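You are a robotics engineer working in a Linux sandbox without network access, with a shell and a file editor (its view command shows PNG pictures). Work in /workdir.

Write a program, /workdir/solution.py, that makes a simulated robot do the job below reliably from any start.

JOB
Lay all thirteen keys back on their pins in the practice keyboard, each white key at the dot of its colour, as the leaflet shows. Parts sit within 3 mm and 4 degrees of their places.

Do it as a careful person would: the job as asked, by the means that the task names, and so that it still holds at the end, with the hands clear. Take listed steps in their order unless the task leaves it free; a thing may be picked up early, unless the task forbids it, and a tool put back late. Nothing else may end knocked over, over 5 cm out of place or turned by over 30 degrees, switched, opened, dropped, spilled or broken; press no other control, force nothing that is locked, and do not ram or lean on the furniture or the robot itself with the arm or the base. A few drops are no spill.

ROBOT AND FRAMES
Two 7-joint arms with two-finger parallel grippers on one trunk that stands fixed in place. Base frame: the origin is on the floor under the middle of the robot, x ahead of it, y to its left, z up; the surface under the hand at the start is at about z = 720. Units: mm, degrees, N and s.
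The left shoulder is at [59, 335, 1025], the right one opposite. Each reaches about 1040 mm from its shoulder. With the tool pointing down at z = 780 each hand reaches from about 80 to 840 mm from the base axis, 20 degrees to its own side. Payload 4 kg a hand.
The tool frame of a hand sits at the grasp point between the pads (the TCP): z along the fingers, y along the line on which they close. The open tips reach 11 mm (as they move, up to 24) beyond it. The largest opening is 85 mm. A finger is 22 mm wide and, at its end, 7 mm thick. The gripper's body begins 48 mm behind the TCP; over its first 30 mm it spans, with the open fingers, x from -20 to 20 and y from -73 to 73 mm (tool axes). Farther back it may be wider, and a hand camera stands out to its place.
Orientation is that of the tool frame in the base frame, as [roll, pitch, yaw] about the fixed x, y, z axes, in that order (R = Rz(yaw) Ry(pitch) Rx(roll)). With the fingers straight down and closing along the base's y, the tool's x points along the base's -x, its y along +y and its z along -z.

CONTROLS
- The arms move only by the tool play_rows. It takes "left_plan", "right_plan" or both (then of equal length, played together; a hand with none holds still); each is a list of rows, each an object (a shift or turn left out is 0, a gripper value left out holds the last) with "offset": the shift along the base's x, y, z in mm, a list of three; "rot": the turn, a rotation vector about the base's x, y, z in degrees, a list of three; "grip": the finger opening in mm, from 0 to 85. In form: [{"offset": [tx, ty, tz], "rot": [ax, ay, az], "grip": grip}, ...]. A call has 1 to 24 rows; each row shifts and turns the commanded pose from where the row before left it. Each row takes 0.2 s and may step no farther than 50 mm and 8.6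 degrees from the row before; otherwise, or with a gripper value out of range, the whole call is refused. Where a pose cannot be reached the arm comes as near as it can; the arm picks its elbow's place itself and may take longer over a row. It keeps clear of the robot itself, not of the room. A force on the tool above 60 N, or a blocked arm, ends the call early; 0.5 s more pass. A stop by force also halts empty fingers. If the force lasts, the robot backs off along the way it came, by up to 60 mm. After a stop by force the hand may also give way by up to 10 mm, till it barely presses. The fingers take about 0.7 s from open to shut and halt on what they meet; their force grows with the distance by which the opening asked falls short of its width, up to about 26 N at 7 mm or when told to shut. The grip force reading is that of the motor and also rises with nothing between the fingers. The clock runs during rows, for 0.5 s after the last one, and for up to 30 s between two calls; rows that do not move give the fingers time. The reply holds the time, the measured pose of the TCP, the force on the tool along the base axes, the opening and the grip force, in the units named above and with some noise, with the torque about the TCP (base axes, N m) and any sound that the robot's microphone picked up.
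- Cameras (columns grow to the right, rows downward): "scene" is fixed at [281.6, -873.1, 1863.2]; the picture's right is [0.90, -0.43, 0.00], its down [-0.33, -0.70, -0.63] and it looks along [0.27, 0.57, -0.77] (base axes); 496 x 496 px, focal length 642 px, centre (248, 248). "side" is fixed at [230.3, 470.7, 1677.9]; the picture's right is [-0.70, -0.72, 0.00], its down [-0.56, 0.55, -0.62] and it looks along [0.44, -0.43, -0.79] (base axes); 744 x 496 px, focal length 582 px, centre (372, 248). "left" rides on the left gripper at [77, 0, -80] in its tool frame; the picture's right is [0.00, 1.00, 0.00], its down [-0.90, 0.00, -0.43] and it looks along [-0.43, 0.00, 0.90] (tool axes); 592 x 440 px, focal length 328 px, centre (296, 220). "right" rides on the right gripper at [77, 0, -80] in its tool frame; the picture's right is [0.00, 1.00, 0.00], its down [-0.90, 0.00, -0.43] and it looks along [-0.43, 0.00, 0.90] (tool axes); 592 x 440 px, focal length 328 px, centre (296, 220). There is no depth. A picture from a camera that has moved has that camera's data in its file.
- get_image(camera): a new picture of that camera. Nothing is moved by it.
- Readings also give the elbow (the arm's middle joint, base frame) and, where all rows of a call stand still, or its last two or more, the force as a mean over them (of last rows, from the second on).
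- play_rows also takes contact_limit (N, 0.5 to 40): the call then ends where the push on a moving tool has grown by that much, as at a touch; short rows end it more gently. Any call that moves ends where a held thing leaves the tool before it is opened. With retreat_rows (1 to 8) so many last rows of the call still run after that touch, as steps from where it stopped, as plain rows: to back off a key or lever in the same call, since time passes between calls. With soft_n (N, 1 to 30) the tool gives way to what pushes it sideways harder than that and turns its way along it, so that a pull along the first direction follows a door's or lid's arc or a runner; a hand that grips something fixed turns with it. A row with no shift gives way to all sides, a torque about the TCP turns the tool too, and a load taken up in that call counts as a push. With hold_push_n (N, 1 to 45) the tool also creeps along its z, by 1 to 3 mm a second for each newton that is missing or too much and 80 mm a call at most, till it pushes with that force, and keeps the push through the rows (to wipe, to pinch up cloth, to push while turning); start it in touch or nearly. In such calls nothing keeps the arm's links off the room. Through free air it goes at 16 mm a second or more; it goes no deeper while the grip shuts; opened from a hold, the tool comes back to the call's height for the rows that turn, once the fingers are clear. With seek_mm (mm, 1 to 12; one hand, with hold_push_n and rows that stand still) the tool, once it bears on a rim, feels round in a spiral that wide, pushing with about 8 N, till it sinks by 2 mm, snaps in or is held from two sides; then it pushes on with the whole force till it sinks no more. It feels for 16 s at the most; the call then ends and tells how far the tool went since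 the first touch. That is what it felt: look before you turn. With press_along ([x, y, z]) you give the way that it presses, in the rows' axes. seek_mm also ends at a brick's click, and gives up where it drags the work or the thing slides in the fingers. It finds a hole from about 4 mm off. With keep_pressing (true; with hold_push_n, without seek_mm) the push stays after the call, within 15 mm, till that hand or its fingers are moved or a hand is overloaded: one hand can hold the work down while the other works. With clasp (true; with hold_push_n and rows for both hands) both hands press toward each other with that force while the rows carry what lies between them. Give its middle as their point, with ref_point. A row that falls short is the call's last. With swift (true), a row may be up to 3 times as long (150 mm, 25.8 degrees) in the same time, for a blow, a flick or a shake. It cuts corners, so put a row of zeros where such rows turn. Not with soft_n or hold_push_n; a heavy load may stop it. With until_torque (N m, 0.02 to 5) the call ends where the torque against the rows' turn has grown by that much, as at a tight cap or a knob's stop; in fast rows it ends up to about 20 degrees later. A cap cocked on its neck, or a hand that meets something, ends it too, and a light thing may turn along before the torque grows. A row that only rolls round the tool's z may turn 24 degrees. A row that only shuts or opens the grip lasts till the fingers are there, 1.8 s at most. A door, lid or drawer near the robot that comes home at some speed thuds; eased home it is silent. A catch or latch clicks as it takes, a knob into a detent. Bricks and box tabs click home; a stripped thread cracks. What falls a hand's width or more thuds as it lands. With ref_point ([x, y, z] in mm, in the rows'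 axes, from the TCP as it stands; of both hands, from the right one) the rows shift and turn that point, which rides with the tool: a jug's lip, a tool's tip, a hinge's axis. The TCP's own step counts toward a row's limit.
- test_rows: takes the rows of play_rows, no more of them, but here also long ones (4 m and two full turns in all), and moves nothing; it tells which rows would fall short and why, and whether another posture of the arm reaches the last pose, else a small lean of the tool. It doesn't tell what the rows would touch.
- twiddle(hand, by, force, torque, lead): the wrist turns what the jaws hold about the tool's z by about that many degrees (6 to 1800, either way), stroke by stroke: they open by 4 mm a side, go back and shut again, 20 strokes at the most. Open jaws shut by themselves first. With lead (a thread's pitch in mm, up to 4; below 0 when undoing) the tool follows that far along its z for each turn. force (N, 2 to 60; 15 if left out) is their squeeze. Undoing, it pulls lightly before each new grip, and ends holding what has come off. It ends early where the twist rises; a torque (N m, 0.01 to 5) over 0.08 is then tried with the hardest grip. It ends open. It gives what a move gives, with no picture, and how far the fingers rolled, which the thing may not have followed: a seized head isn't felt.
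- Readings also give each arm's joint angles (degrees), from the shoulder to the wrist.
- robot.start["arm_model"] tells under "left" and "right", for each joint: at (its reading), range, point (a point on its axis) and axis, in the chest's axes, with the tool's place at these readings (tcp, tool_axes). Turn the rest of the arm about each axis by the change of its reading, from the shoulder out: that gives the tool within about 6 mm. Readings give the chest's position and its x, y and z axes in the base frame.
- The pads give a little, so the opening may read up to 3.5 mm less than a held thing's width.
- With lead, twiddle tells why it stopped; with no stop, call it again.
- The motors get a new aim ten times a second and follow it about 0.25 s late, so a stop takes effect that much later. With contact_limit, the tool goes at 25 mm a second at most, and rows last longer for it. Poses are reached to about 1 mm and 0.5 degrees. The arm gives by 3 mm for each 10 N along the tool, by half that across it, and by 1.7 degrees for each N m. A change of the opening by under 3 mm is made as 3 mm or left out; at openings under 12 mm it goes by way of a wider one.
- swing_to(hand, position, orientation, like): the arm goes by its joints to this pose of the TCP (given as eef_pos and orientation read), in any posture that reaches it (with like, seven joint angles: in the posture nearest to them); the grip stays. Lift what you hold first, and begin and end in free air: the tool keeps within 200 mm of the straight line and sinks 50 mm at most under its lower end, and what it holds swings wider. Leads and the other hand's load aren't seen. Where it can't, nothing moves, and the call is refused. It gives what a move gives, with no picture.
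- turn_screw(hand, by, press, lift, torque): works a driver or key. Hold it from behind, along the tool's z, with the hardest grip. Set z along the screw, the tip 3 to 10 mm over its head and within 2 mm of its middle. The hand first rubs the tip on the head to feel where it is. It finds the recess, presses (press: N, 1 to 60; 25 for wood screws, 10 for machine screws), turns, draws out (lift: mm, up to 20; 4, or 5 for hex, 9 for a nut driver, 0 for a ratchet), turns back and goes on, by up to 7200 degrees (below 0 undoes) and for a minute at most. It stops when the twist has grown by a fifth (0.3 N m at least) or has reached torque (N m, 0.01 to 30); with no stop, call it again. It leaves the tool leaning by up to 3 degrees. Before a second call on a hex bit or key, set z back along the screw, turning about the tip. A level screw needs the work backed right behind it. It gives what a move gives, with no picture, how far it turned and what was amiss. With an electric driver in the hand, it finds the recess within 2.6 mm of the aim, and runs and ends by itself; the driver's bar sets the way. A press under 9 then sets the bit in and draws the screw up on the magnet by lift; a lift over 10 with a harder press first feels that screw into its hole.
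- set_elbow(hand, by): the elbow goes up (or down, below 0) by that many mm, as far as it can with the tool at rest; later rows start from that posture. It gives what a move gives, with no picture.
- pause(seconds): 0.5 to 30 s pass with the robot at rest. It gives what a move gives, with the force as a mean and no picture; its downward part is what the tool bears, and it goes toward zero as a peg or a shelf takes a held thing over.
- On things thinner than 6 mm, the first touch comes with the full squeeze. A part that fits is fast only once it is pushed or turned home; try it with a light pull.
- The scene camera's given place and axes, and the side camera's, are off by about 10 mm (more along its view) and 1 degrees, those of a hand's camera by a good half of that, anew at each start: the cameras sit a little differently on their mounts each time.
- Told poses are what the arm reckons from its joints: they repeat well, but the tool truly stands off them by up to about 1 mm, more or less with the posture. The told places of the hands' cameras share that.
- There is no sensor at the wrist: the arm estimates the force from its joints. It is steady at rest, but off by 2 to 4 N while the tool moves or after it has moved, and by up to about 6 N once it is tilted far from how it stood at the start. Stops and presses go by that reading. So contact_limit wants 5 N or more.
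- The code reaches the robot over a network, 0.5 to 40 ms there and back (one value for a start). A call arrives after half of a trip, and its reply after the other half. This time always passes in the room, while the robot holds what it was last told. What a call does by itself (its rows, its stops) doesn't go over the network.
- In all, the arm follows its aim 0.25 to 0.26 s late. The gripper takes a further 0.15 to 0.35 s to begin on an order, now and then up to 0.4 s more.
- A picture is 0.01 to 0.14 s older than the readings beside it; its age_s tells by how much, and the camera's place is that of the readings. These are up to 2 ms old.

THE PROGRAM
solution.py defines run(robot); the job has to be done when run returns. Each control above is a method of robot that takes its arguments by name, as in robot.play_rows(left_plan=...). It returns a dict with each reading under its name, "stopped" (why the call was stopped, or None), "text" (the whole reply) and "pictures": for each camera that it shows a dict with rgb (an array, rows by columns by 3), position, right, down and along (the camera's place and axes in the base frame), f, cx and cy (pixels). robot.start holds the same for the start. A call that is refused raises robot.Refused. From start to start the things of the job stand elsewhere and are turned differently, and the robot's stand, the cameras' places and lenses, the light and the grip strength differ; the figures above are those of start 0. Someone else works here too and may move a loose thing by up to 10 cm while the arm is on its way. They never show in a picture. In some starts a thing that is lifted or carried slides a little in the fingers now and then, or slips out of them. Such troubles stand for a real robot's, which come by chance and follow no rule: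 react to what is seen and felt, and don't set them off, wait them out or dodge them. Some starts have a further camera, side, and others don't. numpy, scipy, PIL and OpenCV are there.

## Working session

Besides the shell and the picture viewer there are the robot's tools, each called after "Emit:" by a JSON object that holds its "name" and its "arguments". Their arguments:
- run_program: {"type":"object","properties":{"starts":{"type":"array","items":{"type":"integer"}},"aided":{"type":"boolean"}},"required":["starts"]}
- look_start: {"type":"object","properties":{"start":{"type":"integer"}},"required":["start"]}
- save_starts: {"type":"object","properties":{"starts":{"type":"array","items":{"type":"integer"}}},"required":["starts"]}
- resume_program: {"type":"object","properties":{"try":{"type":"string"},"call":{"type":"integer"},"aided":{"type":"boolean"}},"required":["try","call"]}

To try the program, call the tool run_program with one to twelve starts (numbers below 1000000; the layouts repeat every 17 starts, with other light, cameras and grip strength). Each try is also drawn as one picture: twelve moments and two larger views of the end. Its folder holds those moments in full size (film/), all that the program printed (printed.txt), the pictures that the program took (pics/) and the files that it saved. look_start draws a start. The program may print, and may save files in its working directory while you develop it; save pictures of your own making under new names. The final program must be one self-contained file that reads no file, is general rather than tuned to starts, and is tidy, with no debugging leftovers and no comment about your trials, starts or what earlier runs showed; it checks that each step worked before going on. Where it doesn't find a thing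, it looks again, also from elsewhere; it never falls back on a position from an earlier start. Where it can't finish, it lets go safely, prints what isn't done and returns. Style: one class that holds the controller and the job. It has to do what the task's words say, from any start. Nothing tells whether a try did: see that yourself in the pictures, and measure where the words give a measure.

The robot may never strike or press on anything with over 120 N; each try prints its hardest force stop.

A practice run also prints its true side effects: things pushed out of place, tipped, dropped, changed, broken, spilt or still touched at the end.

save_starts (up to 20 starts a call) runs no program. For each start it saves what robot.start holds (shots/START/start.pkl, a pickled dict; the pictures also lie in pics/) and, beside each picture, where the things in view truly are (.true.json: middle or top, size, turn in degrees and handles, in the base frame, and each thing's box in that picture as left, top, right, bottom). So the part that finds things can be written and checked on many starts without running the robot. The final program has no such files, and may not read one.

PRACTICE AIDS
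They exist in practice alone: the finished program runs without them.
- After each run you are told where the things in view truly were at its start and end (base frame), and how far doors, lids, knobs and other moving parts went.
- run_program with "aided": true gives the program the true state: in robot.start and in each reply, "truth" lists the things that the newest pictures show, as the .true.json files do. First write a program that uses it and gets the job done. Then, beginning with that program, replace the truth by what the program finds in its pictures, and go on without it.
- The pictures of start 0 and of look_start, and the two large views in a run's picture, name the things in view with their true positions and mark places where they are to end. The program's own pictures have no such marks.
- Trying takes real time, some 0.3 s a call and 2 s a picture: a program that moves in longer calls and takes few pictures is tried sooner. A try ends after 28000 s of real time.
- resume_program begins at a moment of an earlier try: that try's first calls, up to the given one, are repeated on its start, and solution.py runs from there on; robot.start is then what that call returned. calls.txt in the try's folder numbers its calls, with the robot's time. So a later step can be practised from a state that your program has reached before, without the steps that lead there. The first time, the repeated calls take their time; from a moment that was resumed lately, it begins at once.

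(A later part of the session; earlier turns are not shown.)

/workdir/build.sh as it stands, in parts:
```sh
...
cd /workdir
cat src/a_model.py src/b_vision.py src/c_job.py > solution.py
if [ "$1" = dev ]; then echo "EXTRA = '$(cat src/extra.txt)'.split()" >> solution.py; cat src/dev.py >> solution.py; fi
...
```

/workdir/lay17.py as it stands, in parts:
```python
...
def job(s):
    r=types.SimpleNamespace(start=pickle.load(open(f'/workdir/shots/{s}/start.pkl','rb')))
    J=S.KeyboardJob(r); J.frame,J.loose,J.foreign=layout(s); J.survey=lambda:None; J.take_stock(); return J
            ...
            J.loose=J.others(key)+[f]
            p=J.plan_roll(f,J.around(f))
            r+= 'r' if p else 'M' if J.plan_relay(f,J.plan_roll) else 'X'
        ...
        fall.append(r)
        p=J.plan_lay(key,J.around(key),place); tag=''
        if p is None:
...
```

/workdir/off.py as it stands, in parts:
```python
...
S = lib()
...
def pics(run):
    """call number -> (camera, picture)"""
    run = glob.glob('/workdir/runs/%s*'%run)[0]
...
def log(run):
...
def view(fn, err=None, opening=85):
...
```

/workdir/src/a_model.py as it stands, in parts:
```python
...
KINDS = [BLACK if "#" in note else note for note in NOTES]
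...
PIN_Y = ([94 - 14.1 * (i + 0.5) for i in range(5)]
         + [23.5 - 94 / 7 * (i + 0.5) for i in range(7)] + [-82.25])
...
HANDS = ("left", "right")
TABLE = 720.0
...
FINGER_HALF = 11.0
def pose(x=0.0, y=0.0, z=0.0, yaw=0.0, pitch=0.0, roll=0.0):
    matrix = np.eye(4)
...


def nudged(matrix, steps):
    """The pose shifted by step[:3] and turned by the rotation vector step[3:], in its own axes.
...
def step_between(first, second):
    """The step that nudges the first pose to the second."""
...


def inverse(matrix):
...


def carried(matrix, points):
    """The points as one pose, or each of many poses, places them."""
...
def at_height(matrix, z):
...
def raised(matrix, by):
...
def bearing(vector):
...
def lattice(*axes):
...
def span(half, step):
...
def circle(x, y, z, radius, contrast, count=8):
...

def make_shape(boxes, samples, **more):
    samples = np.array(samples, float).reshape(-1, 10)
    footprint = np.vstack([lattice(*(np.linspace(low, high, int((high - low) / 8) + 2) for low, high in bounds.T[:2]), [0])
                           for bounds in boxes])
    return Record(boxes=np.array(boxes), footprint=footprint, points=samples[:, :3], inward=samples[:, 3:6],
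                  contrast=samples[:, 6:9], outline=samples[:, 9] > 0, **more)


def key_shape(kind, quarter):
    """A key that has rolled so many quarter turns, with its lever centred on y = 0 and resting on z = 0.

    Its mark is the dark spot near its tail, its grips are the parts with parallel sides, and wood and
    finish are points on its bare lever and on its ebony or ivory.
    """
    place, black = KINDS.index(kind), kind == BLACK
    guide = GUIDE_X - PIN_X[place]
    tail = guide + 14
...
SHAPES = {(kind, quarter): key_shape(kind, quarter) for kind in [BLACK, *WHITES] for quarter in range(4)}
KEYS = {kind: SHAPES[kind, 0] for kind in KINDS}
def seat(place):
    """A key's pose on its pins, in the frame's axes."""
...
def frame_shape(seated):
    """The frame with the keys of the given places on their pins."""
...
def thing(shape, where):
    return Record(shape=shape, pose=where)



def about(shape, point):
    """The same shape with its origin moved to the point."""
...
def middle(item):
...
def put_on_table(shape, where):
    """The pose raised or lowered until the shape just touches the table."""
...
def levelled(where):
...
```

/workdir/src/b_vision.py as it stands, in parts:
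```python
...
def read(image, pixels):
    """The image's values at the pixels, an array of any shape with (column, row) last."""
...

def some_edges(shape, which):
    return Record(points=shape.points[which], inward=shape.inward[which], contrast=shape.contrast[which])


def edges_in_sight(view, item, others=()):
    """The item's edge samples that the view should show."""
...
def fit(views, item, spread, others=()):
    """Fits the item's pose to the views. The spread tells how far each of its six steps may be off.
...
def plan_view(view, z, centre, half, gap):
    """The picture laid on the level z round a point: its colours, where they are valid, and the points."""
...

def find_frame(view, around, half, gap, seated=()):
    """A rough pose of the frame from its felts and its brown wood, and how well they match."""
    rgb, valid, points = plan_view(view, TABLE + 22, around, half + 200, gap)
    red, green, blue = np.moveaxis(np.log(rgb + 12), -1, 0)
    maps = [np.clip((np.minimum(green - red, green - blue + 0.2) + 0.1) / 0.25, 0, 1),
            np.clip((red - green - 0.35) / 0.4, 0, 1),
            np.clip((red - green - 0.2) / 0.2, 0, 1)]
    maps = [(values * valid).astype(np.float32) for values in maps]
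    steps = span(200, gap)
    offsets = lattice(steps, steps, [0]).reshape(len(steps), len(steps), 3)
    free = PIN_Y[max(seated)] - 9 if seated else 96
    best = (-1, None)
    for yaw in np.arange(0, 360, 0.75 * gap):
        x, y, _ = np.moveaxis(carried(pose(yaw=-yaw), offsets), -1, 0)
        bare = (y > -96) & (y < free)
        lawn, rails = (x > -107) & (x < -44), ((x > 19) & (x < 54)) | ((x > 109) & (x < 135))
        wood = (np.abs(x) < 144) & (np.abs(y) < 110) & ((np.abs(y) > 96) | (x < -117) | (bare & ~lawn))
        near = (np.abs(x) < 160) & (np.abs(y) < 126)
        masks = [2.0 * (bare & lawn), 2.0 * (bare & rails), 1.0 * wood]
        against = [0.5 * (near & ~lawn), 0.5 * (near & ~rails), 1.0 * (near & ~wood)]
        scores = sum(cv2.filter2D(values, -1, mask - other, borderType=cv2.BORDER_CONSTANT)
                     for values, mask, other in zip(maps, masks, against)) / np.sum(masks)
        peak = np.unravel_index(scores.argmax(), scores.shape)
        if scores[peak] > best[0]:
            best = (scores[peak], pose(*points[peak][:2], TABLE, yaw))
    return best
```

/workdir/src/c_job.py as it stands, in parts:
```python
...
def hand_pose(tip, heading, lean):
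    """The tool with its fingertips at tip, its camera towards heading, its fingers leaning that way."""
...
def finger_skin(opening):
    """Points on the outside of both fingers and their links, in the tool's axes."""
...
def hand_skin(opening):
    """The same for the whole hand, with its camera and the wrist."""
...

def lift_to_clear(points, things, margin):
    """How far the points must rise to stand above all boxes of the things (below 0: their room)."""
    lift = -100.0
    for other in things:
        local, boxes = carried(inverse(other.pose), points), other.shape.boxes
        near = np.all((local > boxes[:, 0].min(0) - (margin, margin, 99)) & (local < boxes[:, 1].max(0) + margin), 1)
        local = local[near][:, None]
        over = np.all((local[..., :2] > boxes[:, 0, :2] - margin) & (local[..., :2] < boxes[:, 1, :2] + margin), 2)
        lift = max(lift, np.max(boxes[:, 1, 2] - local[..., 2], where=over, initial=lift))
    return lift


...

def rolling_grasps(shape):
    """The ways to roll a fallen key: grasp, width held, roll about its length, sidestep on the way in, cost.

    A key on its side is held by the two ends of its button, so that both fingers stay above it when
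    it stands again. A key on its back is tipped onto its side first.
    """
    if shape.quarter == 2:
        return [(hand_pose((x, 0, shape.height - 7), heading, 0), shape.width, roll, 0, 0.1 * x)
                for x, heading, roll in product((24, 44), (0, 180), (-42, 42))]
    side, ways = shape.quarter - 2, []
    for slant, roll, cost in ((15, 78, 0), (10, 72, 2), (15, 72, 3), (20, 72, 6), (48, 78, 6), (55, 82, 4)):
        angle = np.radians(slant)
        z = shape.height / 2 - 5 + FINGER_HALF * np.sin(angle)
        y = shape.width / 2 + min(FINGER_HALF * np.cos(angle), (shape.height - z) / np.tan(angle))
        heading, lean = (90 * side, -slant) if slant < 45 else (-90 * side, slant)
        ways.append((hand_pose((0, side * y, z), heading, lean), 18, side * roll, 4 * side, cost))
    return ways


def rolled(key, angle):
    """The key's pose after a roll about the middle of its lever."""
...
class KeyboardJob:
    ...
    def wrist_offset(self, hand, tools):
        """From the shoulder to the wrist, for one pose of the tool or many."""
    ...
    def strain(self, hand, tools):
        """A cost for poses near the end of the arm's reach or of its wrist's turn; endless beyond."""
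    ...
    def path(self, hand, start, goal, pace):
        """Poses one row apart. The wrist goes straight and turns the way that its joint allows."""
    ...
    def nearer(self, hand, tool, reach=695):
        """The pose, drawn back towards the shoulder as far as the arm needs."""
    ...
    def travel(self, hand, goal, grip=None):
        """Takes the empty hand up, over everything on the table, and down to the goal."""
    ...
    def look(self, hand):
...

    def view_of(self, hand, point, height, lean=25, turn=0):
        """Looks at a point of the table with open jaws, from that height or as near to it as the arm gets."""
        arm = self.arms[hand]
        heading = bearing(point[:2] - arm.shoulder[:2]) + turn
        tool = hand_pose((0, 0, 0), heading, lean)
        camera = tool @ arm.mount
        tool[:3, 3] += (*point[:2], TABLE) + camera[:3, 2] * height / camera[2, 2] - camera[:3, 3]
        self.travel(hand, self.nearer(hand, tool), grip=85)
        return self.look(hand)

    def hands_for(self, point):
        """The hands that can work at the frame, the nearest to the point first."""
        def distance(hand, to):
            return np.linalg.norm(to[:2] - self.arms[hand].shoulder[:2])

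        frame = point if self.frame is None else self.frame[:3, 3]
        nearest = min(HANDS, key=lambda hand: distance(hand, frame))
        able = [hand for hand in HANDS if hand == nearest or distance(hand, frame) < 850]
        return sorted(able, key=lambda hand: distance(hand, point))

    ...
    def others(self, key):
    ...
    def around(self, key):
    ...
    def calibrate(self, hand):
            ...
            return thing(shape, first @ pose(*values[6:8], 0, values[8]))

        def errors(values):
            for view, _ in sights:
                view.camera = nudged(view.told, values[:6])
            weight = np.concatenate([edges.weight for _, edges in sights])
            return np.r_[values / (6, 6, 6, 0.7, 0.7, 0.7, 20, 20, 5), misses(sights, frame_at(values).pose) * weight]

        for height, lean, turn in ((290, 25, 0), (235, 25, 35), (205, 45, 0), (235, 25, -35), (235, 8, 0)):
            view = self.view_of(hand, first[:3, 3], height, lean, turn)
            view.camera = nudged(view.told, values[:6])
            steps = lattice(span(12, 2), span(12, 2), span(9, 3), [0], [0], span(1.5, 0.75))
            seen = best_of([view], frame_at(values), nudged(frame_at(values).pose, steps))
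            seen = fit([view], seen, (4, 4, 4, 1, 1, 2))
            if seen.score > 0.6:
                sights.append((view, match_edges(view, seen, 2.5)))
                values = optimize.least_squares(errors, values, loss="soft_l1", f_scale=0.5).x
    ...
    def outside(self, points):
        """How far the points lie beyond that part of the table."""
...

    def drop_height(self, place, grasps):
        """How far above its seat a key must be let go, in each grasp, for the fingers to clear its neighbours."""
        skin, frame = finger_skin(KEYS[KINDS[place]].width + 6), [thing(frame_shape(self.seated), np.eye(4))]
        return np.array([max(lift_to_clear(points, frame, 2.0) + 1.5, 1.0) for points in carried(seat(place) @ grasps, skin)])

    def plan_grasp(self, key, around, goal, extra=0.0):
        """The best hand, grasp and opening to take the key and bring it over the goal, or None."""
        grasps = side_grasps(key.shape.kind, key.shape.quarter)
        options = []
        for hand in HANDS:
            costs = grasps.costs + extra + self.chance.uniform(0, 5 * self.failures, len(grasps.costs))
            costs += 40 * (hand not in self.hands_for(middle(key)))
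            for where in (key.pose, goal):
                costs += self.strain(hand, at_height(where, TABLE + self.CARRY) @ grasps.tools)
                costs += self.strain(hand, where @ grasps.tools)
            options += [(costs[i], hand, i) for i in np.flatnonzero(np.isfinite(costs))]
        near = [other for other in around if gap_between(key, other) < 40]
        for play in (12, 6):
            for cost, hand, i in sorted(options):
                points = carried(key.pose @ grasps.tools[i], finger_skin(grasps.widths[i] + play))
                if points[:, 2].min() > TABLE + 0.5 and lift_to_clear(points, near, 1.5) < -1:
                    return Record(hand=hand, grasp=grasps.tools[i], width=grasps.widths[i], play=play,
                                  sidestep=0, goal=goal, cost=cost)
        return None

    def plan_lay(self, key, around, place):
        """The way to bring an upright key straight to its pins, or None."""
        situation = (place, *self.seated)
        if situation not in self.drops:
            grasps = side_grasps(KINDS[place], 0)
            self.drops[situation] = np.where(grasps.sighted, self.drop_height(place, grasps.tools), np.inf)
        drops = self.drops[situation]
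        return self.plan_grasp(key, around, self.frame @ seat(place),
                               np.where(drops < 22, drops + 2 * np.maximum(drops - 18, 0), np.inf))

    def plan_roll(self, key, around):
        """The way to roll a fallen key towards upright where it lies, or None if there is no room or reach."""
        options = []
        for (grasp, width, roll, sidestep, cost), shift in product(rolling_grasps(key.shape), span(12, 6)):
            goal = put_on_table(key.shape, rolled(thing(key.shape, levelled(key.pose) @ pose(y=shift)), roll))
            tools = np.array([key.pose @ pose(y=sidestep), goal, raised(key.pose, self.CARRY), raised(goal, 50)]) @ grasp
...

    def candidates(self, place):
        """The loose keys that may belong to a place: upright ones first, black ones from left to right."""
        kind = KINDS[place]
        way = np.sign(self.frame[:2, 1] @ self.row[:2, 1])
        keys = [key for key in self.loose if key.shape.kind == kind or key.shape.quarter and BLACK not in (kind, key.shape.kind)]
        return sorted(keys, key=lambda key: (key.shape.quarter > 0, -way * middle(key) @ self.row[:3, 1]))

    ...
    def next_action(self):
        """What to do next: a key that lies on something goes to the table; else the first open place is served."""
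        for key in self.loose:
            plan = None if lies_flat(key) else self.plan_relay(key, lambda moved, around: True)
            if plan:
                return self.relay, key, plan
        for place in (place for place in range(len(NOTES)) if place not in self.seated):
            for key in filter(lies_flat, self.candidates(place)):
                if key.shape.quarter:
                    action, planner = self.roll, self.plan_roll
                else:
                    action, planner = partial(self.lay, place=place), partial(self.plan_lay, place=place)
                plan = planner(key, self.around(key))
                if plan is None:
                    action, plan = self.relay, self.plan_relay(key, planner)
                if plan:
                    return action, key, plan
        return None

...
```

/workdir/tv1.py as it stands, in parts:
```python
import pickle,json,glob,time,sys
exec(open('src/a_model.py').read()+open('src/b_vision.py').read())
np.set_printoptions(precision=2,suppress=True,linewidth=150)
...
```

View /workdir/tmp/a.png

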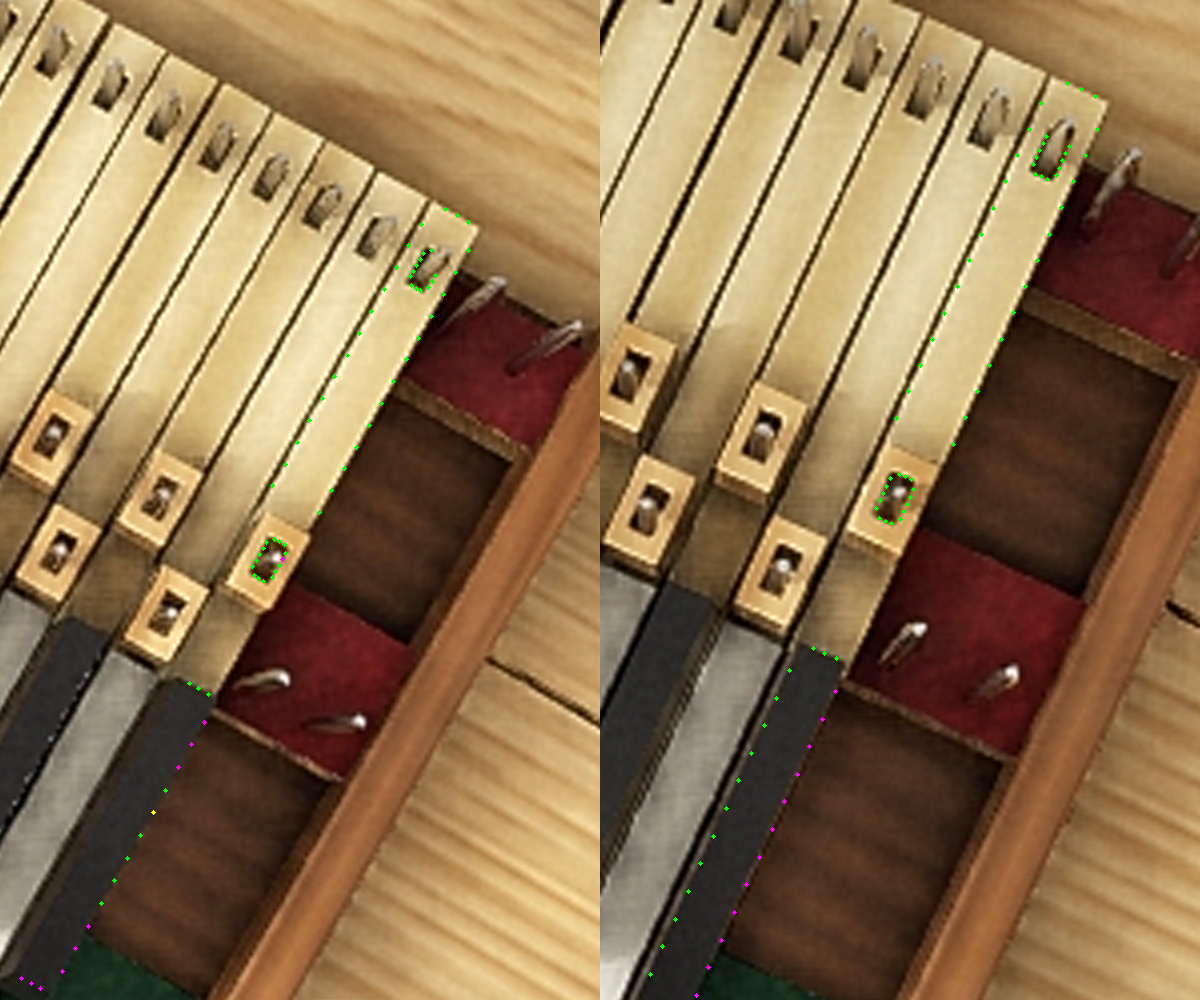

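```bash
cd /workdir && cp -r src src_v2 && python3 - <<'EOF'
p='src/a_model.py'; s=open(p).read()
old=s[s.index("def make_shape("):s.index("def key_shape(")]
new='''def box_tops(boxes, gap):
    """Points on the tops of the boxes, at most gap apart."""
    return np.vstack([lattice(*(np.linspace(low[i], high[i], int((high[i] - low[i]) / gap) + 2) for i in (0, 1)),
                              [high[2]]) for low, high in boxes])


def make_shape(boxes, samples, **more):
    samples = np.array(samples, float).reshape(-1, 10)
    return Record(boxes=np.array(boxes), footprint=box_tops(boxes, 8) * (1, 1, 0), tops=box_tops(boxes, 1.5),
                  points=samples[:, :3], inward=samples[:, 3:6], contrast=samples[:, 6:9],
                  outline=samples[:, 9] > 0, **more)


def some_edges(shape, which):
    """The same shape with only some of its edge samples."""
    chosen = {name: vars(shape)[name][which] for name in ("points", "inward", "contrast", "outline")}
    return Record(**{**vars(shape), **chosen})


'''
s=s.replace(old,new)
s=s.replace("    return Record(shape=shape, pose=where)\n\n\n\n","    return Record(shape=shape, pose=where)\n\n\n")
open(p,'w').write(s)

p='src/b_vision.py'; s=open(p).read()
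s=s.replace('''def some_edges(shape, which):
    return Record(points=shape.points[which], inward=shape.inward[which], contrast=shape.contrast[which])


''','')
old=s[s.index("def find_frame("):]
new='''def find_frame(view, around, half, gap, seated=()):
    """A rough pose of the frame from its felts, its brown wood and its keys' tops, and how well they match."""
    rgb, valid, points = plan_view(view, TABLE + 22, around, half + 200, gap)
    red, green, blue = np.moveaxis(np.log(rgb + 12), -1, 0)
    maps = [np.clip((np.minimum(green - red, green - blue + 0.2) + 0.1) / 0.25, 0, 1),
            np.clip((red - green - 0.35) / 0.4, 0, 1),
            np.clip((red - green - 0.2) / 0.2, 0, 1),
            np.clip((blue - red + 0.4) / 0.2, 0, 1)]
    maps = [(values * valid).astype(np.float32) for values in maps]
    steps = span(200, gap)
    offsets = lattice(steps, steps, [0]).reshape(len(steps), len(steps), 3)
    free = PIN_Y[max(seated)] - 9 if seated else 96
    best = (-1, None)
    for yaw in np.arange(0, 360, 0.75 * gap):
        x, y, _ = np.moveaxis(carried(pose(yaw=-yaw), offsets), -1, 0)
        bare = (y > -96) & (y < free)
        lawn, rails = (x > -107) & (x < -44), ((x > 19) & (x < 54)) | ((x > 109) & (x < 135))
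        wood = (np.abs(x) < 144) & (np.abs(y) < 110) & ((np.abs(y) > 96) | (x < -117) | (bare & ~lawn))
        tops = (y > free) & (y < 96) & (x > -114) & (x < 14)
        near = (np.abs(x) < 160) & (np.abs(y) < 126)
        masks = [2.0 * (bare & lawn), 2.0 * (bare & rails), 1.0 * wood, 1.0 * tops]
        against = [0.5 * (near & ~lawn), 0.5 * (near & ~rails), 1.0 * (near & ~wood),
                   len(seated) / 20 * (near & ~tops & ~lawn)]
        scores = sum(cv2.filter2D(values, -1, mask - other, borderType=cv2.BORDER_CONSTANT)
                     for values, mask, other in zip(maps, masks, against)) / np.sum(masks)
        peak = np.unravel_index(scores.argmax(), scores.shape)
        if scores[peak] > best[0]:
            best = (scores[peak], pose(*points[peak][:2], TABLE, yaw))
    return best
'''
s=s.replace(old,new)
open(p,'w').write(s)
EOF
cat > tmp/t10.py <<'EOF'
import sys; sys.path.insert(0,'/workdir')
from off import *
import re
for run in ('012_start32','012_start19','012_start24','011'):
    d=glob.glob('/workdir/runs/%s*'%run)[0]; txt=open(d+'/dev.txt').read(); P=pics(run)
    errs={h:np.array(e.split(),float) for h,e in re.findall(r'calibrate\((\w+)\) -> True \[([^\]]*)\]',txt)}
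    out=[];out2=[]
    for n,x,y,yaw,place in re.findall(r'frame_in\(view(\d+), <[^>]*>\) -> <(\S+) (\S+) \S+\|\S+ \S+ (\S+)>[^\n]*\n[^\n]*sits\(view\d+, (\d+)\)',txt):
        fn=P[int(n)]; hand='left' if 'left' in fn else 'right'; v=view(fn,errs[hand]); fr=S.pose(float(x),float(y),720,float(yaw)); place=int(place)
        if place==0 and out: place=12
        seated=tuple(range(place+1))
        sc,r=S.find_frame(v,fr[:3,3]+(30,20,0),260,4,seated); e=S.step_between(fr,r)
        out.append('%d:%.2f/%.0f/%.0f'%(place,sc,np.linalg.norm(e[:2]),e[5]))
        res=[]
        for pl,dz in ((place,0),(place,8),(place+1,0)):
            if pl>12: continue
            sh=S.KEYS[S.KINDS[pl]]; nom=S.thing(S.some_edges(sh,~sh.outline),fr@S.seat(pl)@S.pose(z=dz))
            k=S.fit([v],nom,(0.7,0.7,2,0.5,1.5,0.7),[S.thing(S.frame_shape(tuple(range(pl))),fr)])
            e=S.step_between(nom.pose,k.pose); res.append('%.2f(%.1f,%.1f)'%(k.score,e[2],e[4]))
        out2.append('%d:'%place+' '.join(res))
    print(run,' '.join(out)); print('   '+' | '.join(out2),flush=True)
EOF
python3 tmp/t10.py
```

```text
012_start32 0:0.80/2/-1 1:0.79/2/-1 2:0.78/2/-1 3:0.76/7/-1 4:0.76/2/-1 5:0.74/4/2 6:0.73/2/-1 7:0.70/2/-1 8:0.69/2/-1 9:0.64/2/-1 10:0.62/2/-1 10:0.59/2/-1 11:0.54/2/-1 12:0.42/2/-1
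   0:1.00(-0.0,-0.1) 1.00(-6.9,-0.2) -0.17(-0.5,-0.1) | 1:1.00(-1.0,-0.3) 1.00(-6.4,0.3) -0.14(0.4,0.9) | 2:1.00(0.5,-0.2) 0.99(-6.4,0.2) -0.34(1.3,1.7) | 3:1.00(1.1,0.1) 1.00(-4.0,0.9) -0.15(0.8,0.9) | 4:1.00(0.5,-0.0) 1.00(-5.7,0.5) 0.11(-0.3,0.2) | 5:1.00(0.2,-0.2) 1.00(-6.2,0.3) 0.27(0.9,2.0) | 6:0.99(1.1,0.1) 0.99(-3.7,0.9) 0.23(-0.1,0.3) | 7:1.00(0.2,-0.1) 1.00(-6.2,0.4) 0.22(1.0,0.8) | 8:1.00(0.9,0.1) 1.00(-3.9,0.9) 0.08(1.1,0.6) | 9:1.00(0.5,-0.0) 1.00(-6.3,0.3) 0.19(1.5,0.6) | 10:0.97(0.6,-0.1) 0.97(-4.5,0.7) 0.05(2.4,-0.3) | 10:1.00(0.7,-0.0) 0.79(-2.7,-1.2) 0.18(-0.6,0.8) | 11:1.00(0.3,-0.0) 1.00(-6.4,0.4) -0.02(2.1,-1.3) | 12:1.00(-0.2,-0.2) 1.00(-7.4,0.1)
012_start19 0:0.79/4/0 1:0.79/4/0 2:0.77/4/0 3:0.76/4/0 4:0.75/4/0 5:0.72/4/0 6:0.71/4/0 7:0.67/2/0 8:0.66/2/0 9:0.62/2/0 10:0.58/2/0 11:0.53/2/0 12:0.44/2/0 12:0.43/2/0 6:0.19/40/-3
   0:1.00(0.5,0.1) 1.00(-5.6,0.7) -0.10(0.7,1.6) | 1:1.00(-0.4,-0.0) 1.00(-5.6,0.7) -0.16(0.3,0.7) | 2:1.00(0.1,-0.0) 0.92(-2.8,-2.7) -0.26(0.5,1.1) | 3:0.99(0.6,0.1) 0.99(-4.4,0.9) -0.10(0.2,1.8) | 4:0.98(0.7,0.1) 0.96(-2.7,1.5) -0.25(0.4,1.2) | 5:1.00(0.1,-0.1) 0.98(-5.2,0.8) 0.18(1.0,2.0) | 6:0.95(0.0,0.1) 0.95(-4.7,0.9) 0.14(0.2,1.4) | 7:1.00(0.1,0.1) 1.00(-6.3,0.5) 0.07(1.0,0.6) | 8:1.00(0.4,0.1) 1.00(-4.4,1.0) 0.09(1.4,1.3) | 9:0.98(0.6,0.2) 0.97(-5.2,0.8) 0.12(1.7,0.4) | 10:1.00(0.8,0.1) 1.00(-4.2,0.9) 0.07(3.1,-0.8) | 11:0.98(0.3,-0.1) 0.98(-6.1,0.4) -0.21(0.9,0.4) | 12:1.00(0.5,0.1) 1.00(-6.3,0.5) | 12:1.00(0.5,0.1) 1.00(-6.2,0.5) | 6:1.00(-0.5,-0.1) 0.82(-4.1,-1.2) 0.95(0.2,0.1)
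012_start24 0:0.77/4/1 1:0.73/4/-1 2:0.70/4/-1 3:0.68/4/-1 4:0.72/4/-2 5:0.63/4/-1 6:0.68/4/-2 7:0.66/2/1 8:0.63/2/1 9:0.48/2/-1 10:0.55/2/-2 11:0.50/6/1 12:0.30/11/-1 12:0.30/11/-1
   0:0.99(0.7,0.3) 0.99(-6.3,0.2) -0.06(-1.1,-0.3) | 1:0.95(-0.7,-0.2) 0.95(-5.3,0.9) 0.13(-0.5,0.8) | 2:0.99(0.7,0.2) 0.99(-6.5,0.2) -0.20(-0.2,-0.7) | 3:0.99(1.2,0.4) 0.99(-2.8,1.8) 0.04(2.8,0.3) | 4:0.98(1.2,-0.2) 0.96(-3.0,1.4) -0.31(4.2,-0.5) | 5:0.99(1.3,-0.3) 0.93(-1.3,1.9) -0.42(-0.7,0.5) | 6:0.99(0.3,0.2) 0.98(-3.0,1.6) 0.01(0.3,1.6) | 7:1.00(0.6,0.1) 0.97(-3.0,1.8) 0.06(0.3,0.2) | 8:1.00(-0.4,-0.2) 1.00(-3.9,1.4) -0.08(1.5,0.8) | 9:1.00(1.0,-0.1) 1.00(-6.2,0.1) 0.09(1.8,-1.0) | 10:1.00(0.6,-0.1) 1.00(-3.4,1.2) 0.07(2.9,-0.5) | 11:1.00(1.0,-0.1) 1.00(-6.3,-0.0) -0.08(2.3,0.4) | 12:1.00(0.4,0.1) 1.00(-6.9,0.1) | 12:1.00(0.6,0.1) 1.00(-6.7,0.2)
011 0:0.78/4/-0 1:0.78/4/-0 2:0.79/4/0 3:0.74/4/-0 4:0.73/4/-0 5:0.75/4/0 6:0.71/4/-0 7:0.66/2/-0 8:0.69/2/0 9:0.64/2/0 10:0.62/2/0 11:0.51/2/-0 12:0.44/6/0 12:0.44/6/0 6:0.18/16/-6
   0:1.00(0.6,0.0) 1.00(-5.2,0.7) -0.12(1.0,1.3) | 1:1.00(0.5,-0.1) 1.00(-4.9,0.6) -0.17(1.8,-0.0) | 2:1.00(0.5,-0.1) 1.00(-6.3,0.2) -0.57(0.9,-0.6) | 3:1.00(1.2,0.2) 1.00(-4.0,0.9) -0.07(1.8,0.1) | 4:1.00(0.7,-0.0) 0.99(-3.8,1.0) 0.26(-0.5,0.6) | 5:1.00(0.1,-0.1) 1.00(-6.2,0.4) 0.26(0.1,0.1) | 6:1.00(1.1,0.1) 1.00(-3.8,0.9) 0.11(-0.5,0.5) | 7:0.99(0.2,0.1) 0.99(-6.0,0.6) 0.20(0.7,0.5) | 8:1.00(0.8,0.1) 1.00(-4.1,0.9) -0.01(0.5,0.9) | 9:0.94(0.8,-0.0) 0.94(-6.0,0.3) 0.02(1.8,0.4) | 10:1.00(0.7,-0.1) 1.00(-4.4,0.7) 0.06(2.3,-0.4) | 11:1.00(0.4,0.0) 1.00(-6.6,0.3) -0.06(1.1,-1.0) | 12:0.98(0.4,-0.1) 0.98(-6.7,0.2) | 12:0.98(0.4,-0.1) 0.98(-6.7,0.1) | 6:1.00(0.3,-0.1) 0.88(-3.7,-0.8) 0.98(0.2,-0.1)
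```

```bash
cd /workdir && python3 - <<'EOF'
p='src/c_job.py'; s=open(p).read()
def cut(a,b,new):
    global s
    i=s.index(a); j=s.index(b,i); s=s[:i]+new+s[j:]

cut("def lift_to_clear(","def rolling_grasps(",'''def relief(things, floor=TABLE):
    """A map of how high the things stand over the floor, a millimetre to the cell, widened for safety."""
    points = np.vstack([carried(item.pose, item.shape.tops) for item in things])
    corner = np.floor(points[:, :2].min(0)) - 5
    cells = np.round(points[:, :2] - corner).astype(int)
    heights = np.full(cells.max(0) + 6, floor, np.float32)
    np.maximum.at(heights, tuple(cells.T), points[:, 2].astype(np.float32))
    margin = np.sum(lattice(span(2, 1), span(2, 1)) ** 2, axis=1).reshape(5, 5) <= 4
    return Record(corner=corner, heights=cv2.dilate(heights, margin.astype(np.uint8)))


def lift_to_clear(points, ground):
    """How far each set of points must rise to stand above a relief (below 0: its room)."""
    cells = np.round(points[..., :2] - ground.corner).astype(int).clip(0, np.array(ground.heights.shape) - 1)
    return np.max(ground.heights[cells[..., 0], cells[..., 1]] - points[..., 2], axis=-1)


@cache
def side_grasps(kind, quarter):
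    """The ways to hold a key by its sides. Those that keep a slot in the camera's sight serve to lay it."""
    shape, grasps = SHAPES[kind, quarter], []
    for (x0, y0, z0), (x1, y1, z1) in shape.grips:
        places = np.arange(x0 + (3 if x0 == shape.front else 15), x1 - (2 if x1 == shape.tail else 13), 4)
        for x, lean, way, depth in product(places, range(0, 46, 5), (1, -1), (min(15, z1 - z0 - 2.5), 8)):
            tip = (x, (y0 + y1) / 2, z1 - depth + FINGER_HALF * np.sin(np.radians(lean)))
            cost = 0.08 * abs(x - 15) + 0.1 * abs(lean - 15) + 1.6 * (15 - depth) + 2 * (way < 0)
            sighted = -62 < x < shape.guide - 18 and any(12 < way * (slot - x) < 70 + lean for slot in (0, shape.guide))
            grasps.append((hand_pose(tip, 90 - 90 * way, lean), y1 - y0, cost + 3 * (not sighted), sighted))
    return Record(**dict(zip(("tools", "widths", "costs", "sighted"), map(np.array, zip(*grasps)))))


''')

cut("    def view_of(","    def hands_for(",'''    def view_of(self, hand, point, height, lean=25, turn=0):
        """Looks at a point of the table with open jaws from that height, leaning as near to lean as the arm can."""
        arm = self.arms[hand]
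        heading = bearing(point[:2] - arm.shoulder[:2]) + turn
        for slant in sorted(range(0, 46, 5), key=lambda slant: abs(slant - lean)) + [40]:
            tool = hand_pose((0, 0, 0), heading, slant)
            camera = tool @ arm.mount
            tool[:3, 3] += (*point[:2], TABLE) + camera[:3, 2] * height / camera[2, 2] - camera[:3, 3]
            if 320 < np.linalg.norm(self.wrist_offset(hand, tool)) < 695:
                break
        self.travel(hand, self.nearer(hand, tool), grip=85)
        return self.look(hand)

''')
s=s.replace("(205, 45, 0), (235, 25, -35), (235, 8, 0))","(215, 45, 0), (235, 25, -35), (235, 5, 0))")

cut("    def drop_height(","    def candidates(",'''    def drop_height(self, place, grasps):
        """How far above its seat a key must be let go, in each grasp, for the fingers to clear its neighbours."""
        points = carried(seat(place) @ grasps, finger_skin(KEYS[KINDS[place]].width + 6))
        return np.maximum(lift_to_clear(points, relief([thing(frame_shape(self.seated), np.eye(4))], 0)) + 1.5, 1.0)

    def plan_grasp(self, key, ground, goal, extra=0.0, plays=(12, 6)):
        """The best hand, grasp and opening to take the key and bring it over the goal, or None."""
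        grasps = side_grasps(key.shape.kind, key.shape.quarter)
        costs = np.array([grasps.costs + extra + 40 * (hand not in self.hands_for(middle(key)))
                          + sum(self.strain(hand, at_height(where, z) @ grasps.tools)
                                for where in (key.pose, goal) for z in (where[2, 3], TABLE + self.CARRY))
                          for hand in HANDS])
        costs += self.chance.uniform(0, 5 * min(self.failures, 3), costs.shape)
        usable = np.isfinite(costs).any(0)
        for play in plays:
            clear = self.fingers_clear(grasps, usable, key.pose, play, ground)
            if clear.any():
                hand, i = np.unravel_index(np.where(clear, costs, np.inf).argmin(), costs.shape)
                return Record(hand=HANDS[hand], grasp=grasps.tools[i], width=grasps.widths[i], play=play,
                              sidestep=0, goal=goal, cost=costs[hand, i])
        return None

    @staticmethod
    def fingers_clear(grasps, which, where, play, ground):
        """Which of the chosen grasps of a key at that pose leave room for the fingers, open by play."""
        clear = np.zeros(len(which), bool)
        for width in np.unique(grasps.widths[which]):
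            some = which & (grasps.widths == width)
            clear[some] = lift_to_clear(carried(where @ grasps.tools[some], finger_skin(width + play)), ground) < -1
        return clear

    def plan_lay(self, key, ground, place):
        """The way to bring an upright key straight to its pins, or None."""
        situation = (place, *self.seated)
        if situation not in self.drops:
            grasps = side_grasps(KINDS[place], 0)
            self.drops[situation] = np.where(grasps.sighted, self.drop_height(place, grasps.tools), np.inf)
        drops = self.drops[situation]
        return self.plan_grasp(key, ground, self.frame @ seat(place),
                               np.where(drops < 22, drops + 2 * np.maximum(drops - 18, 0), np.inf))

    def plan_roll(self, key, ground):
        """The way to roll a fallen key towards upright where it lies, or None if there is no room or reach."""
        options = []
        for (grasp, width, roll, sidestep, cost), shift in product(rolling_grasps(key.shape), span(18, 6)):
            goal = put_on_table(key.shape, rolled(thing(key.shape, levelled(key.pose) @ pose(y=shift)), roll))
            tools = np.array([key.pose @ pose(y=sidestep), goal, raised(key.pose, self.CARRY), raised(goal, 50)]) @ grasp
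            points = carried(tools[:2], hand_skin(width + 8)).reshape(-1, 3)
            beyond = self.outside(points)
            if (np.any((beyond > 25) & (points[:, 2] < TABLE + 70)) or lift_to_clear(points, ground) > -1
                    or lift_to_clear(carried(goal, key.shape.footprint + (0, 0, 4)), ground) > 0):
                continue
            cost += abs(shift) / 6 + max(beyond.max(), 0) / 50 + self.chance.uniform(0, 3 * min(self.failures, 3))
            options += [Record(hand=hand, grasp=grasp, width=width, play=8, sidestep=sidestep, goal=goal, roll=roll,
                               cost=cost + self.strain(hand, tools).sum() + 40 * (hand not in self.hands_for(middle(key))))
                        for hand in HANDS]
        return min((plan for plan in options if np.isfinite(plan.cost)), key=lambda plan: plan.cost, default=None)

    def free_spots(self, key):
        """Poses for the key on the clear part of the table, apart from all else; the roomiest first."""
        taken = np.vstack([carried(other.pose, other.shape.footprint) for other in self.around(key)])
        steps = lattice(span(90, 30), span(640, 8), [0], [0], [0], [0, 180])
        spots = nudged(put_on_table(key.shape, self.row), steps)
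        points = carried(spots, key.shape.footprint)
        inside = self.outside(points).max(1) < 4
        spots, room = spots[inside], spatial.cKDTree(taken[:, :2]).query(points[inside][..., :2])[0].min(1)
        costs = np.linalg.norm(spots[:, :2, 3] - key.pose[:2, 3], axis=1) / 40 - np.minimum(room, 36)
        return [spots[i] for i in np.argsort(costs) if room[i] > 10]

    def plan_relay(self, key, suits):
        """The way to move the key to a free spot that suits what is to follow, or None."""
        ground, grasps = relief(self.around(key)), side_grasps(key.shape.kind, key.shape.quarter)
        clear = self.fingers_clear(grasps, np.isfinite(grasps.costs), key.pose, 6, ground)
        for spot in self.free_spots(key)[:250] if clear.any() else ():
            if suits(thing(key.shape, spot), ground):
                plan = self.plan_grasp(key, ground, spot, np.where(self.fingers_clear(grasps, clear, spot, 8, ground), 0, np.inf))
                if plan:
                    return plan
        return None

''')
s=s.replace("plan = planner(key, self.around(key))","plan = planner(key, relief(self.around(key)))")
s=s.replace("lambda moved, around: True","lambda moved, ground: True")
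s=s.replace("extra=0.0, plays=(12, 6)):","extra):").replace("for play in plays:","for play in (12, 6):")
open(p,'w').write(s)
p='lay17.py'; s=open(p).read()
s=s.replace("J.around(f))","S.relief(J.around(f)))").replace("J.around(key)","S.relief(J.around(key))")
open(p,'w').write(s)
EOF
(timeout 550 python3 lay17.py 0 1 2 3 4 5 6 7 > tmp/p1.txt 2>&1 &); timeout 550 python3 lay17.py 8 9 10 11 12 13 14 15 16 > tmp/p2.txt 2>&1; sleep 5; cat tmp/p1.txt tmp/p2.txt
```

```text
layout 0 13 <653.0 -43.0 720.0|0.0 0.0 -6.0> ['right', 'left'] | 
     l4/12 l16/12 r19/6 l17/12 l29/6 r19/12 l17/12 l20/12 r31/12 r19/12 r17/12 l20/12 r19/12
     MM MM Mr Mr XM MM MM rr MM Mr rr rr rr 8s
layout 1 13 <713.0 -106.0 720.0|0.0 0.0 3.0> ['right', 'left'] | 
     l4/12 l18/12 r20/12 l19/12 r24/12 r19/12 r19/12 l22/12 r17/12 r19/12 r17/12 r20/12 r19/12
     MX MM MM rr MM MM MM rr MM rr rr rr rr 6s
layout 2 13 <490.0 522.0 720.0|0.0 0.0 42.0> ['left'] | 
     l4/12 l16/12 l19/12 l17/12 l19/12 l20/12 l17/12 l19/12 l17/12 l19/12 l17/12 l19/12 l19/12
     rr rM MM rr Mr MM rM rr XM rr MM rr rM 6s
layout 3 13 <667.0 -135.0 720.0|0.0 0.0 -1.0> ['right', 'left'] | 
     l6/12 l23/12 r19/12 l18/12 r21/12 r20/12 r19/12 l21/12 r17/6 r19/12 r17/12 r20/12 r19/12
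     Mr MM rr Mr MM MM MM rr MM rM rr rr rr 5s
layout 4 13 <492.0 -462.0 720.0|0.0 0.0 -47.0> ['right'] | 
     r5/12 r21/12 r19/12 r34/12 r19/12 r19/12 r17/12 r19/12 r17/12 r19/12 r17/12 r19/12 r19/12
     XX XX Mr XM MM MM Mr MM MM rM rr rr rr 10s
layout 5 13 <563.0 -434.0 720.0|0.0 0.0 -41.0> ['right'] | 
     r7/12 r20/12 r19/12 r18/12 r26/12 r19/12 r17/12 r19/12 r17/12 r19/12 r17/12 r19/12 r19/12
     XX XX Mr MM Mr MM rM MM MX rr rr MM rr 11s
layout 6 13 <666.0 -51.0 720.0|0.0 0.0 -1.0> ['right', 'left'] | 
     l4/12 l17/12 r19/12 l18/12 l20/12 r19/12 l31/12 l20/12 r17/12 r19/12 r17/12 l21/12 r19/12
     Mr MM MM MM rM MM MX rr MM rM rM rr MM 6s
layout 7 13 <703.0 1.0 720.0|0.0 0.0 178.0> ['left', 'right'] | 
     l12/12 r21/12 r23/12 r21/6 l25/12 r33/12 l22/6 l23/12 l21/12 r31/12 l22/12 l24/12 r27/12
     MM MM rM MM Mr MM rX MM rr rM rM rr rr 4s
layout 8 13 <543.0 -471.0 720.0|0.0 0.0 -41.0> ['right'] | 
     r6/12 r22/12 r19/12 r18/12 r20/12 r19/12 r17/12 r19/12 r18/12 r19/12 r17/12 r19/12 r19/12
     XX XX rr MM MM MM rM MM XM rM rr Mr rr 15s
layout 9 13 <676.0 -83.0 720.0|0.0 0.0 6.0> ['right', 'left'] | 
     l4/12 l16/12 r19/12 l23/12 RELAYl20/12 r19/12 l18/12 l21/12 r17/12 r19/12 r17/12 r21/12 r19/12
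     Mr MM MM Xr XM MM MM rr MM rM rr rr rr 7s
layout 10 13 <693.0 35.0 720.0|0.0 0.0 2.0> ['left', 'right'] | 
     l4/12 l16/12 r21/12 l17/12 l19/12 r20/12 l17/12 l20/12 r18/12 r20/12 r18/12 l20/12 r19/12
     rr MM rr Mr MM MM rM rr MM MM MM rr MM 6s
layout 11 13 <689.0 -102.0 720.0|0.0 0.0 -6.0> ['right', 'left'] | dinghy 87 h16 pk220
     l4/12 l19/12 r20/12 l18/12 RELAYl21/12 r20/12 r24/12 l21/12 r18/12 r19/12 r17/12 l22/12 r19/12
     Mr XM rM MM XM MM MX MM MM rM rr rM rr 12s
layout 12 13 <692.0 -121.0 720.0|0.0 0.0 -2.0> ['right', 'left'] | ballast 159 h30 pk225, cabin 255 h36 pk279
     l5/12 l18/12 r19/12 l19/12 RELAYl21/12 r19/12 r17/12 l21/12 r19/12 r19/12 r17/12 r21/12 r19/12
     XX MM rM MM XM MM rM Mr MM rM rr rM rr 7s
layout 13 13 <686.0 -16.0 720.0|0.0 0.0 4.0> ['right', 'left'] | dinghy 46 h16 pk187
     l4/12 l16/12 r20/12 l17/12 l31/12 r20/12 l17/12 l20/12 r17/12 r19/12 r17/12 l21/12 r19/12
     MM rM MM Mr MM MM rM rr MM rM rr rr rr 4s
layout 14 13 <682.0 -98.0 720.0|0.0 0.0 3.0> ['right', 'left'] | 
     l4/12 l17/12 r19/12 l19/12 r19/12 r19/12 r19/12 l21/12 r17/12 r19/12 r17/12 r21/12 r19/12
     Mr MM MM Xr MM MM MM rr MM rr rr rr rr 4s
layout 15 13 <511.0 -417.0 720.0|0.0 0.0 -38.0> ['right'] | 
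     r6/12 l67/12 r19/12 r17/12 r24/12 r19/12 r17/12 r19/12 r17/12 r19/12 r17/12 r19/12 r19/12
     XX XX MM XM MM MM MM MM Mr rM rr MM rr 16s
layout 16 13 <699.0 36.0 720.0|0.0 0.0 8.0> ['left', 'right'] | dinghy 119 h16 pk168
     l4/12 l16/12 r22/12 l17/12 l19/12 r20/12 l17/12 l20/12 r33/12 r20/12 r18/12 l21/12 r20/12
     rr MM XX Xr MM MX rM rr MM MM rM rr rr 9s
```

```bash
cd /workdir && cat > tmp/t11.py <<'EOF'
import sys; sys.path.insert(0,'/workdir')
from lay17 import *
tiles=[]
for s,pl,q in ((4,0,1),(15,0,1),(12,0,1),(16,2,1),(0,4,1),(2,8,1),(6,6,3),(9,3,1)):
    J=job(s)
    for place in range(pl):
        J.loose=J.others(J.candidates(place)[0]); J.seated+=(place,)
    key=J.candidates(pl)[0]
    sh=S.SHAPES[key.shape.kind,q]; f=S.thing(sh,S.put_on_table(sh,key.pose@S.pose(y=4*(q-2))))
    J.loose=J.others(key)+[f]; g=S.relief(J.around(f)); gr=S.side_grasps(sh.kind,q)
    clear=J.fingers_clear(gr,np.isfinite(gr.costs),f.pose,6,g)
    spots=J.free_spots(f); ok=[sp for sp in spots if J.plan_roll(S.thing(sh,sp),g)]
    print(s,pl,q,'clear',clear.sum(),'spots',len(spots),'rollable',len(ok),'self',J.plan_grasp(f,g,f.pose,0) is not None)
    im=np.full((400,700,3),255,np.uint8); inv=S.inverse(J.row)
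    def px(p): l=S.carried(inv,p); return np.c_[350-l[:,1]*.55,130-l[:,0]*.55].astype(np.int32)
    for it in J.around(f)+[f]:
        for b in it.shape.boxes:
            cv2.polylines(im,[cv2.convexHull(px(S.carried(it.pose,S.lattice(*b.T))))],True,(255,0,0) if it is f else (0,0,0))
    for sp in spots: cv2.circle(im,tuple(map(int,px(sp[None,:3,3])[0])),1,(0,0,255),-1)
    for sp in ok: cv2.circle(im,tuple(map(int,px(sp[None,:3,3])[0])),3,(0,180,0),-1)
    for h in S.HANDS:
        c=tuple(map(int,px(J.arms[h].shoulder[None])[0])); cv2.circle(im,c,int(724*.55),(200,120,0))
    cv2.putText(im,'L%d place %d q%d'%(s,pl,q),(5,15),0,.5,(0,0,0)); tiles.append(im[:260])
Image.fromarray(np.vstack([np.hstack(tiles[i:i+2]) for i in range(0,8,2)])).save('tmp/a.png')
EOF
python3 tmp/t11.py
```

```text
4 0 1 clear 1680 spots 10 rollable 0 self True
15 0 1 clear 1680 spots 13 rollable 0 self True
12 0 1 clear 1680 spots 42 rollable 8 self True
16 2 1 clear 773 spots 5 rollable 0 self True
0 4 1 clear 0 spots 70 rollable 23 self False
2 8 1 clear 0 spots 398 rollable 350 self False
6 6 3 clear 0 spots 237 rollable 118 self False
9 3 1 clear 1 spots 136 rollable 96 self False
```

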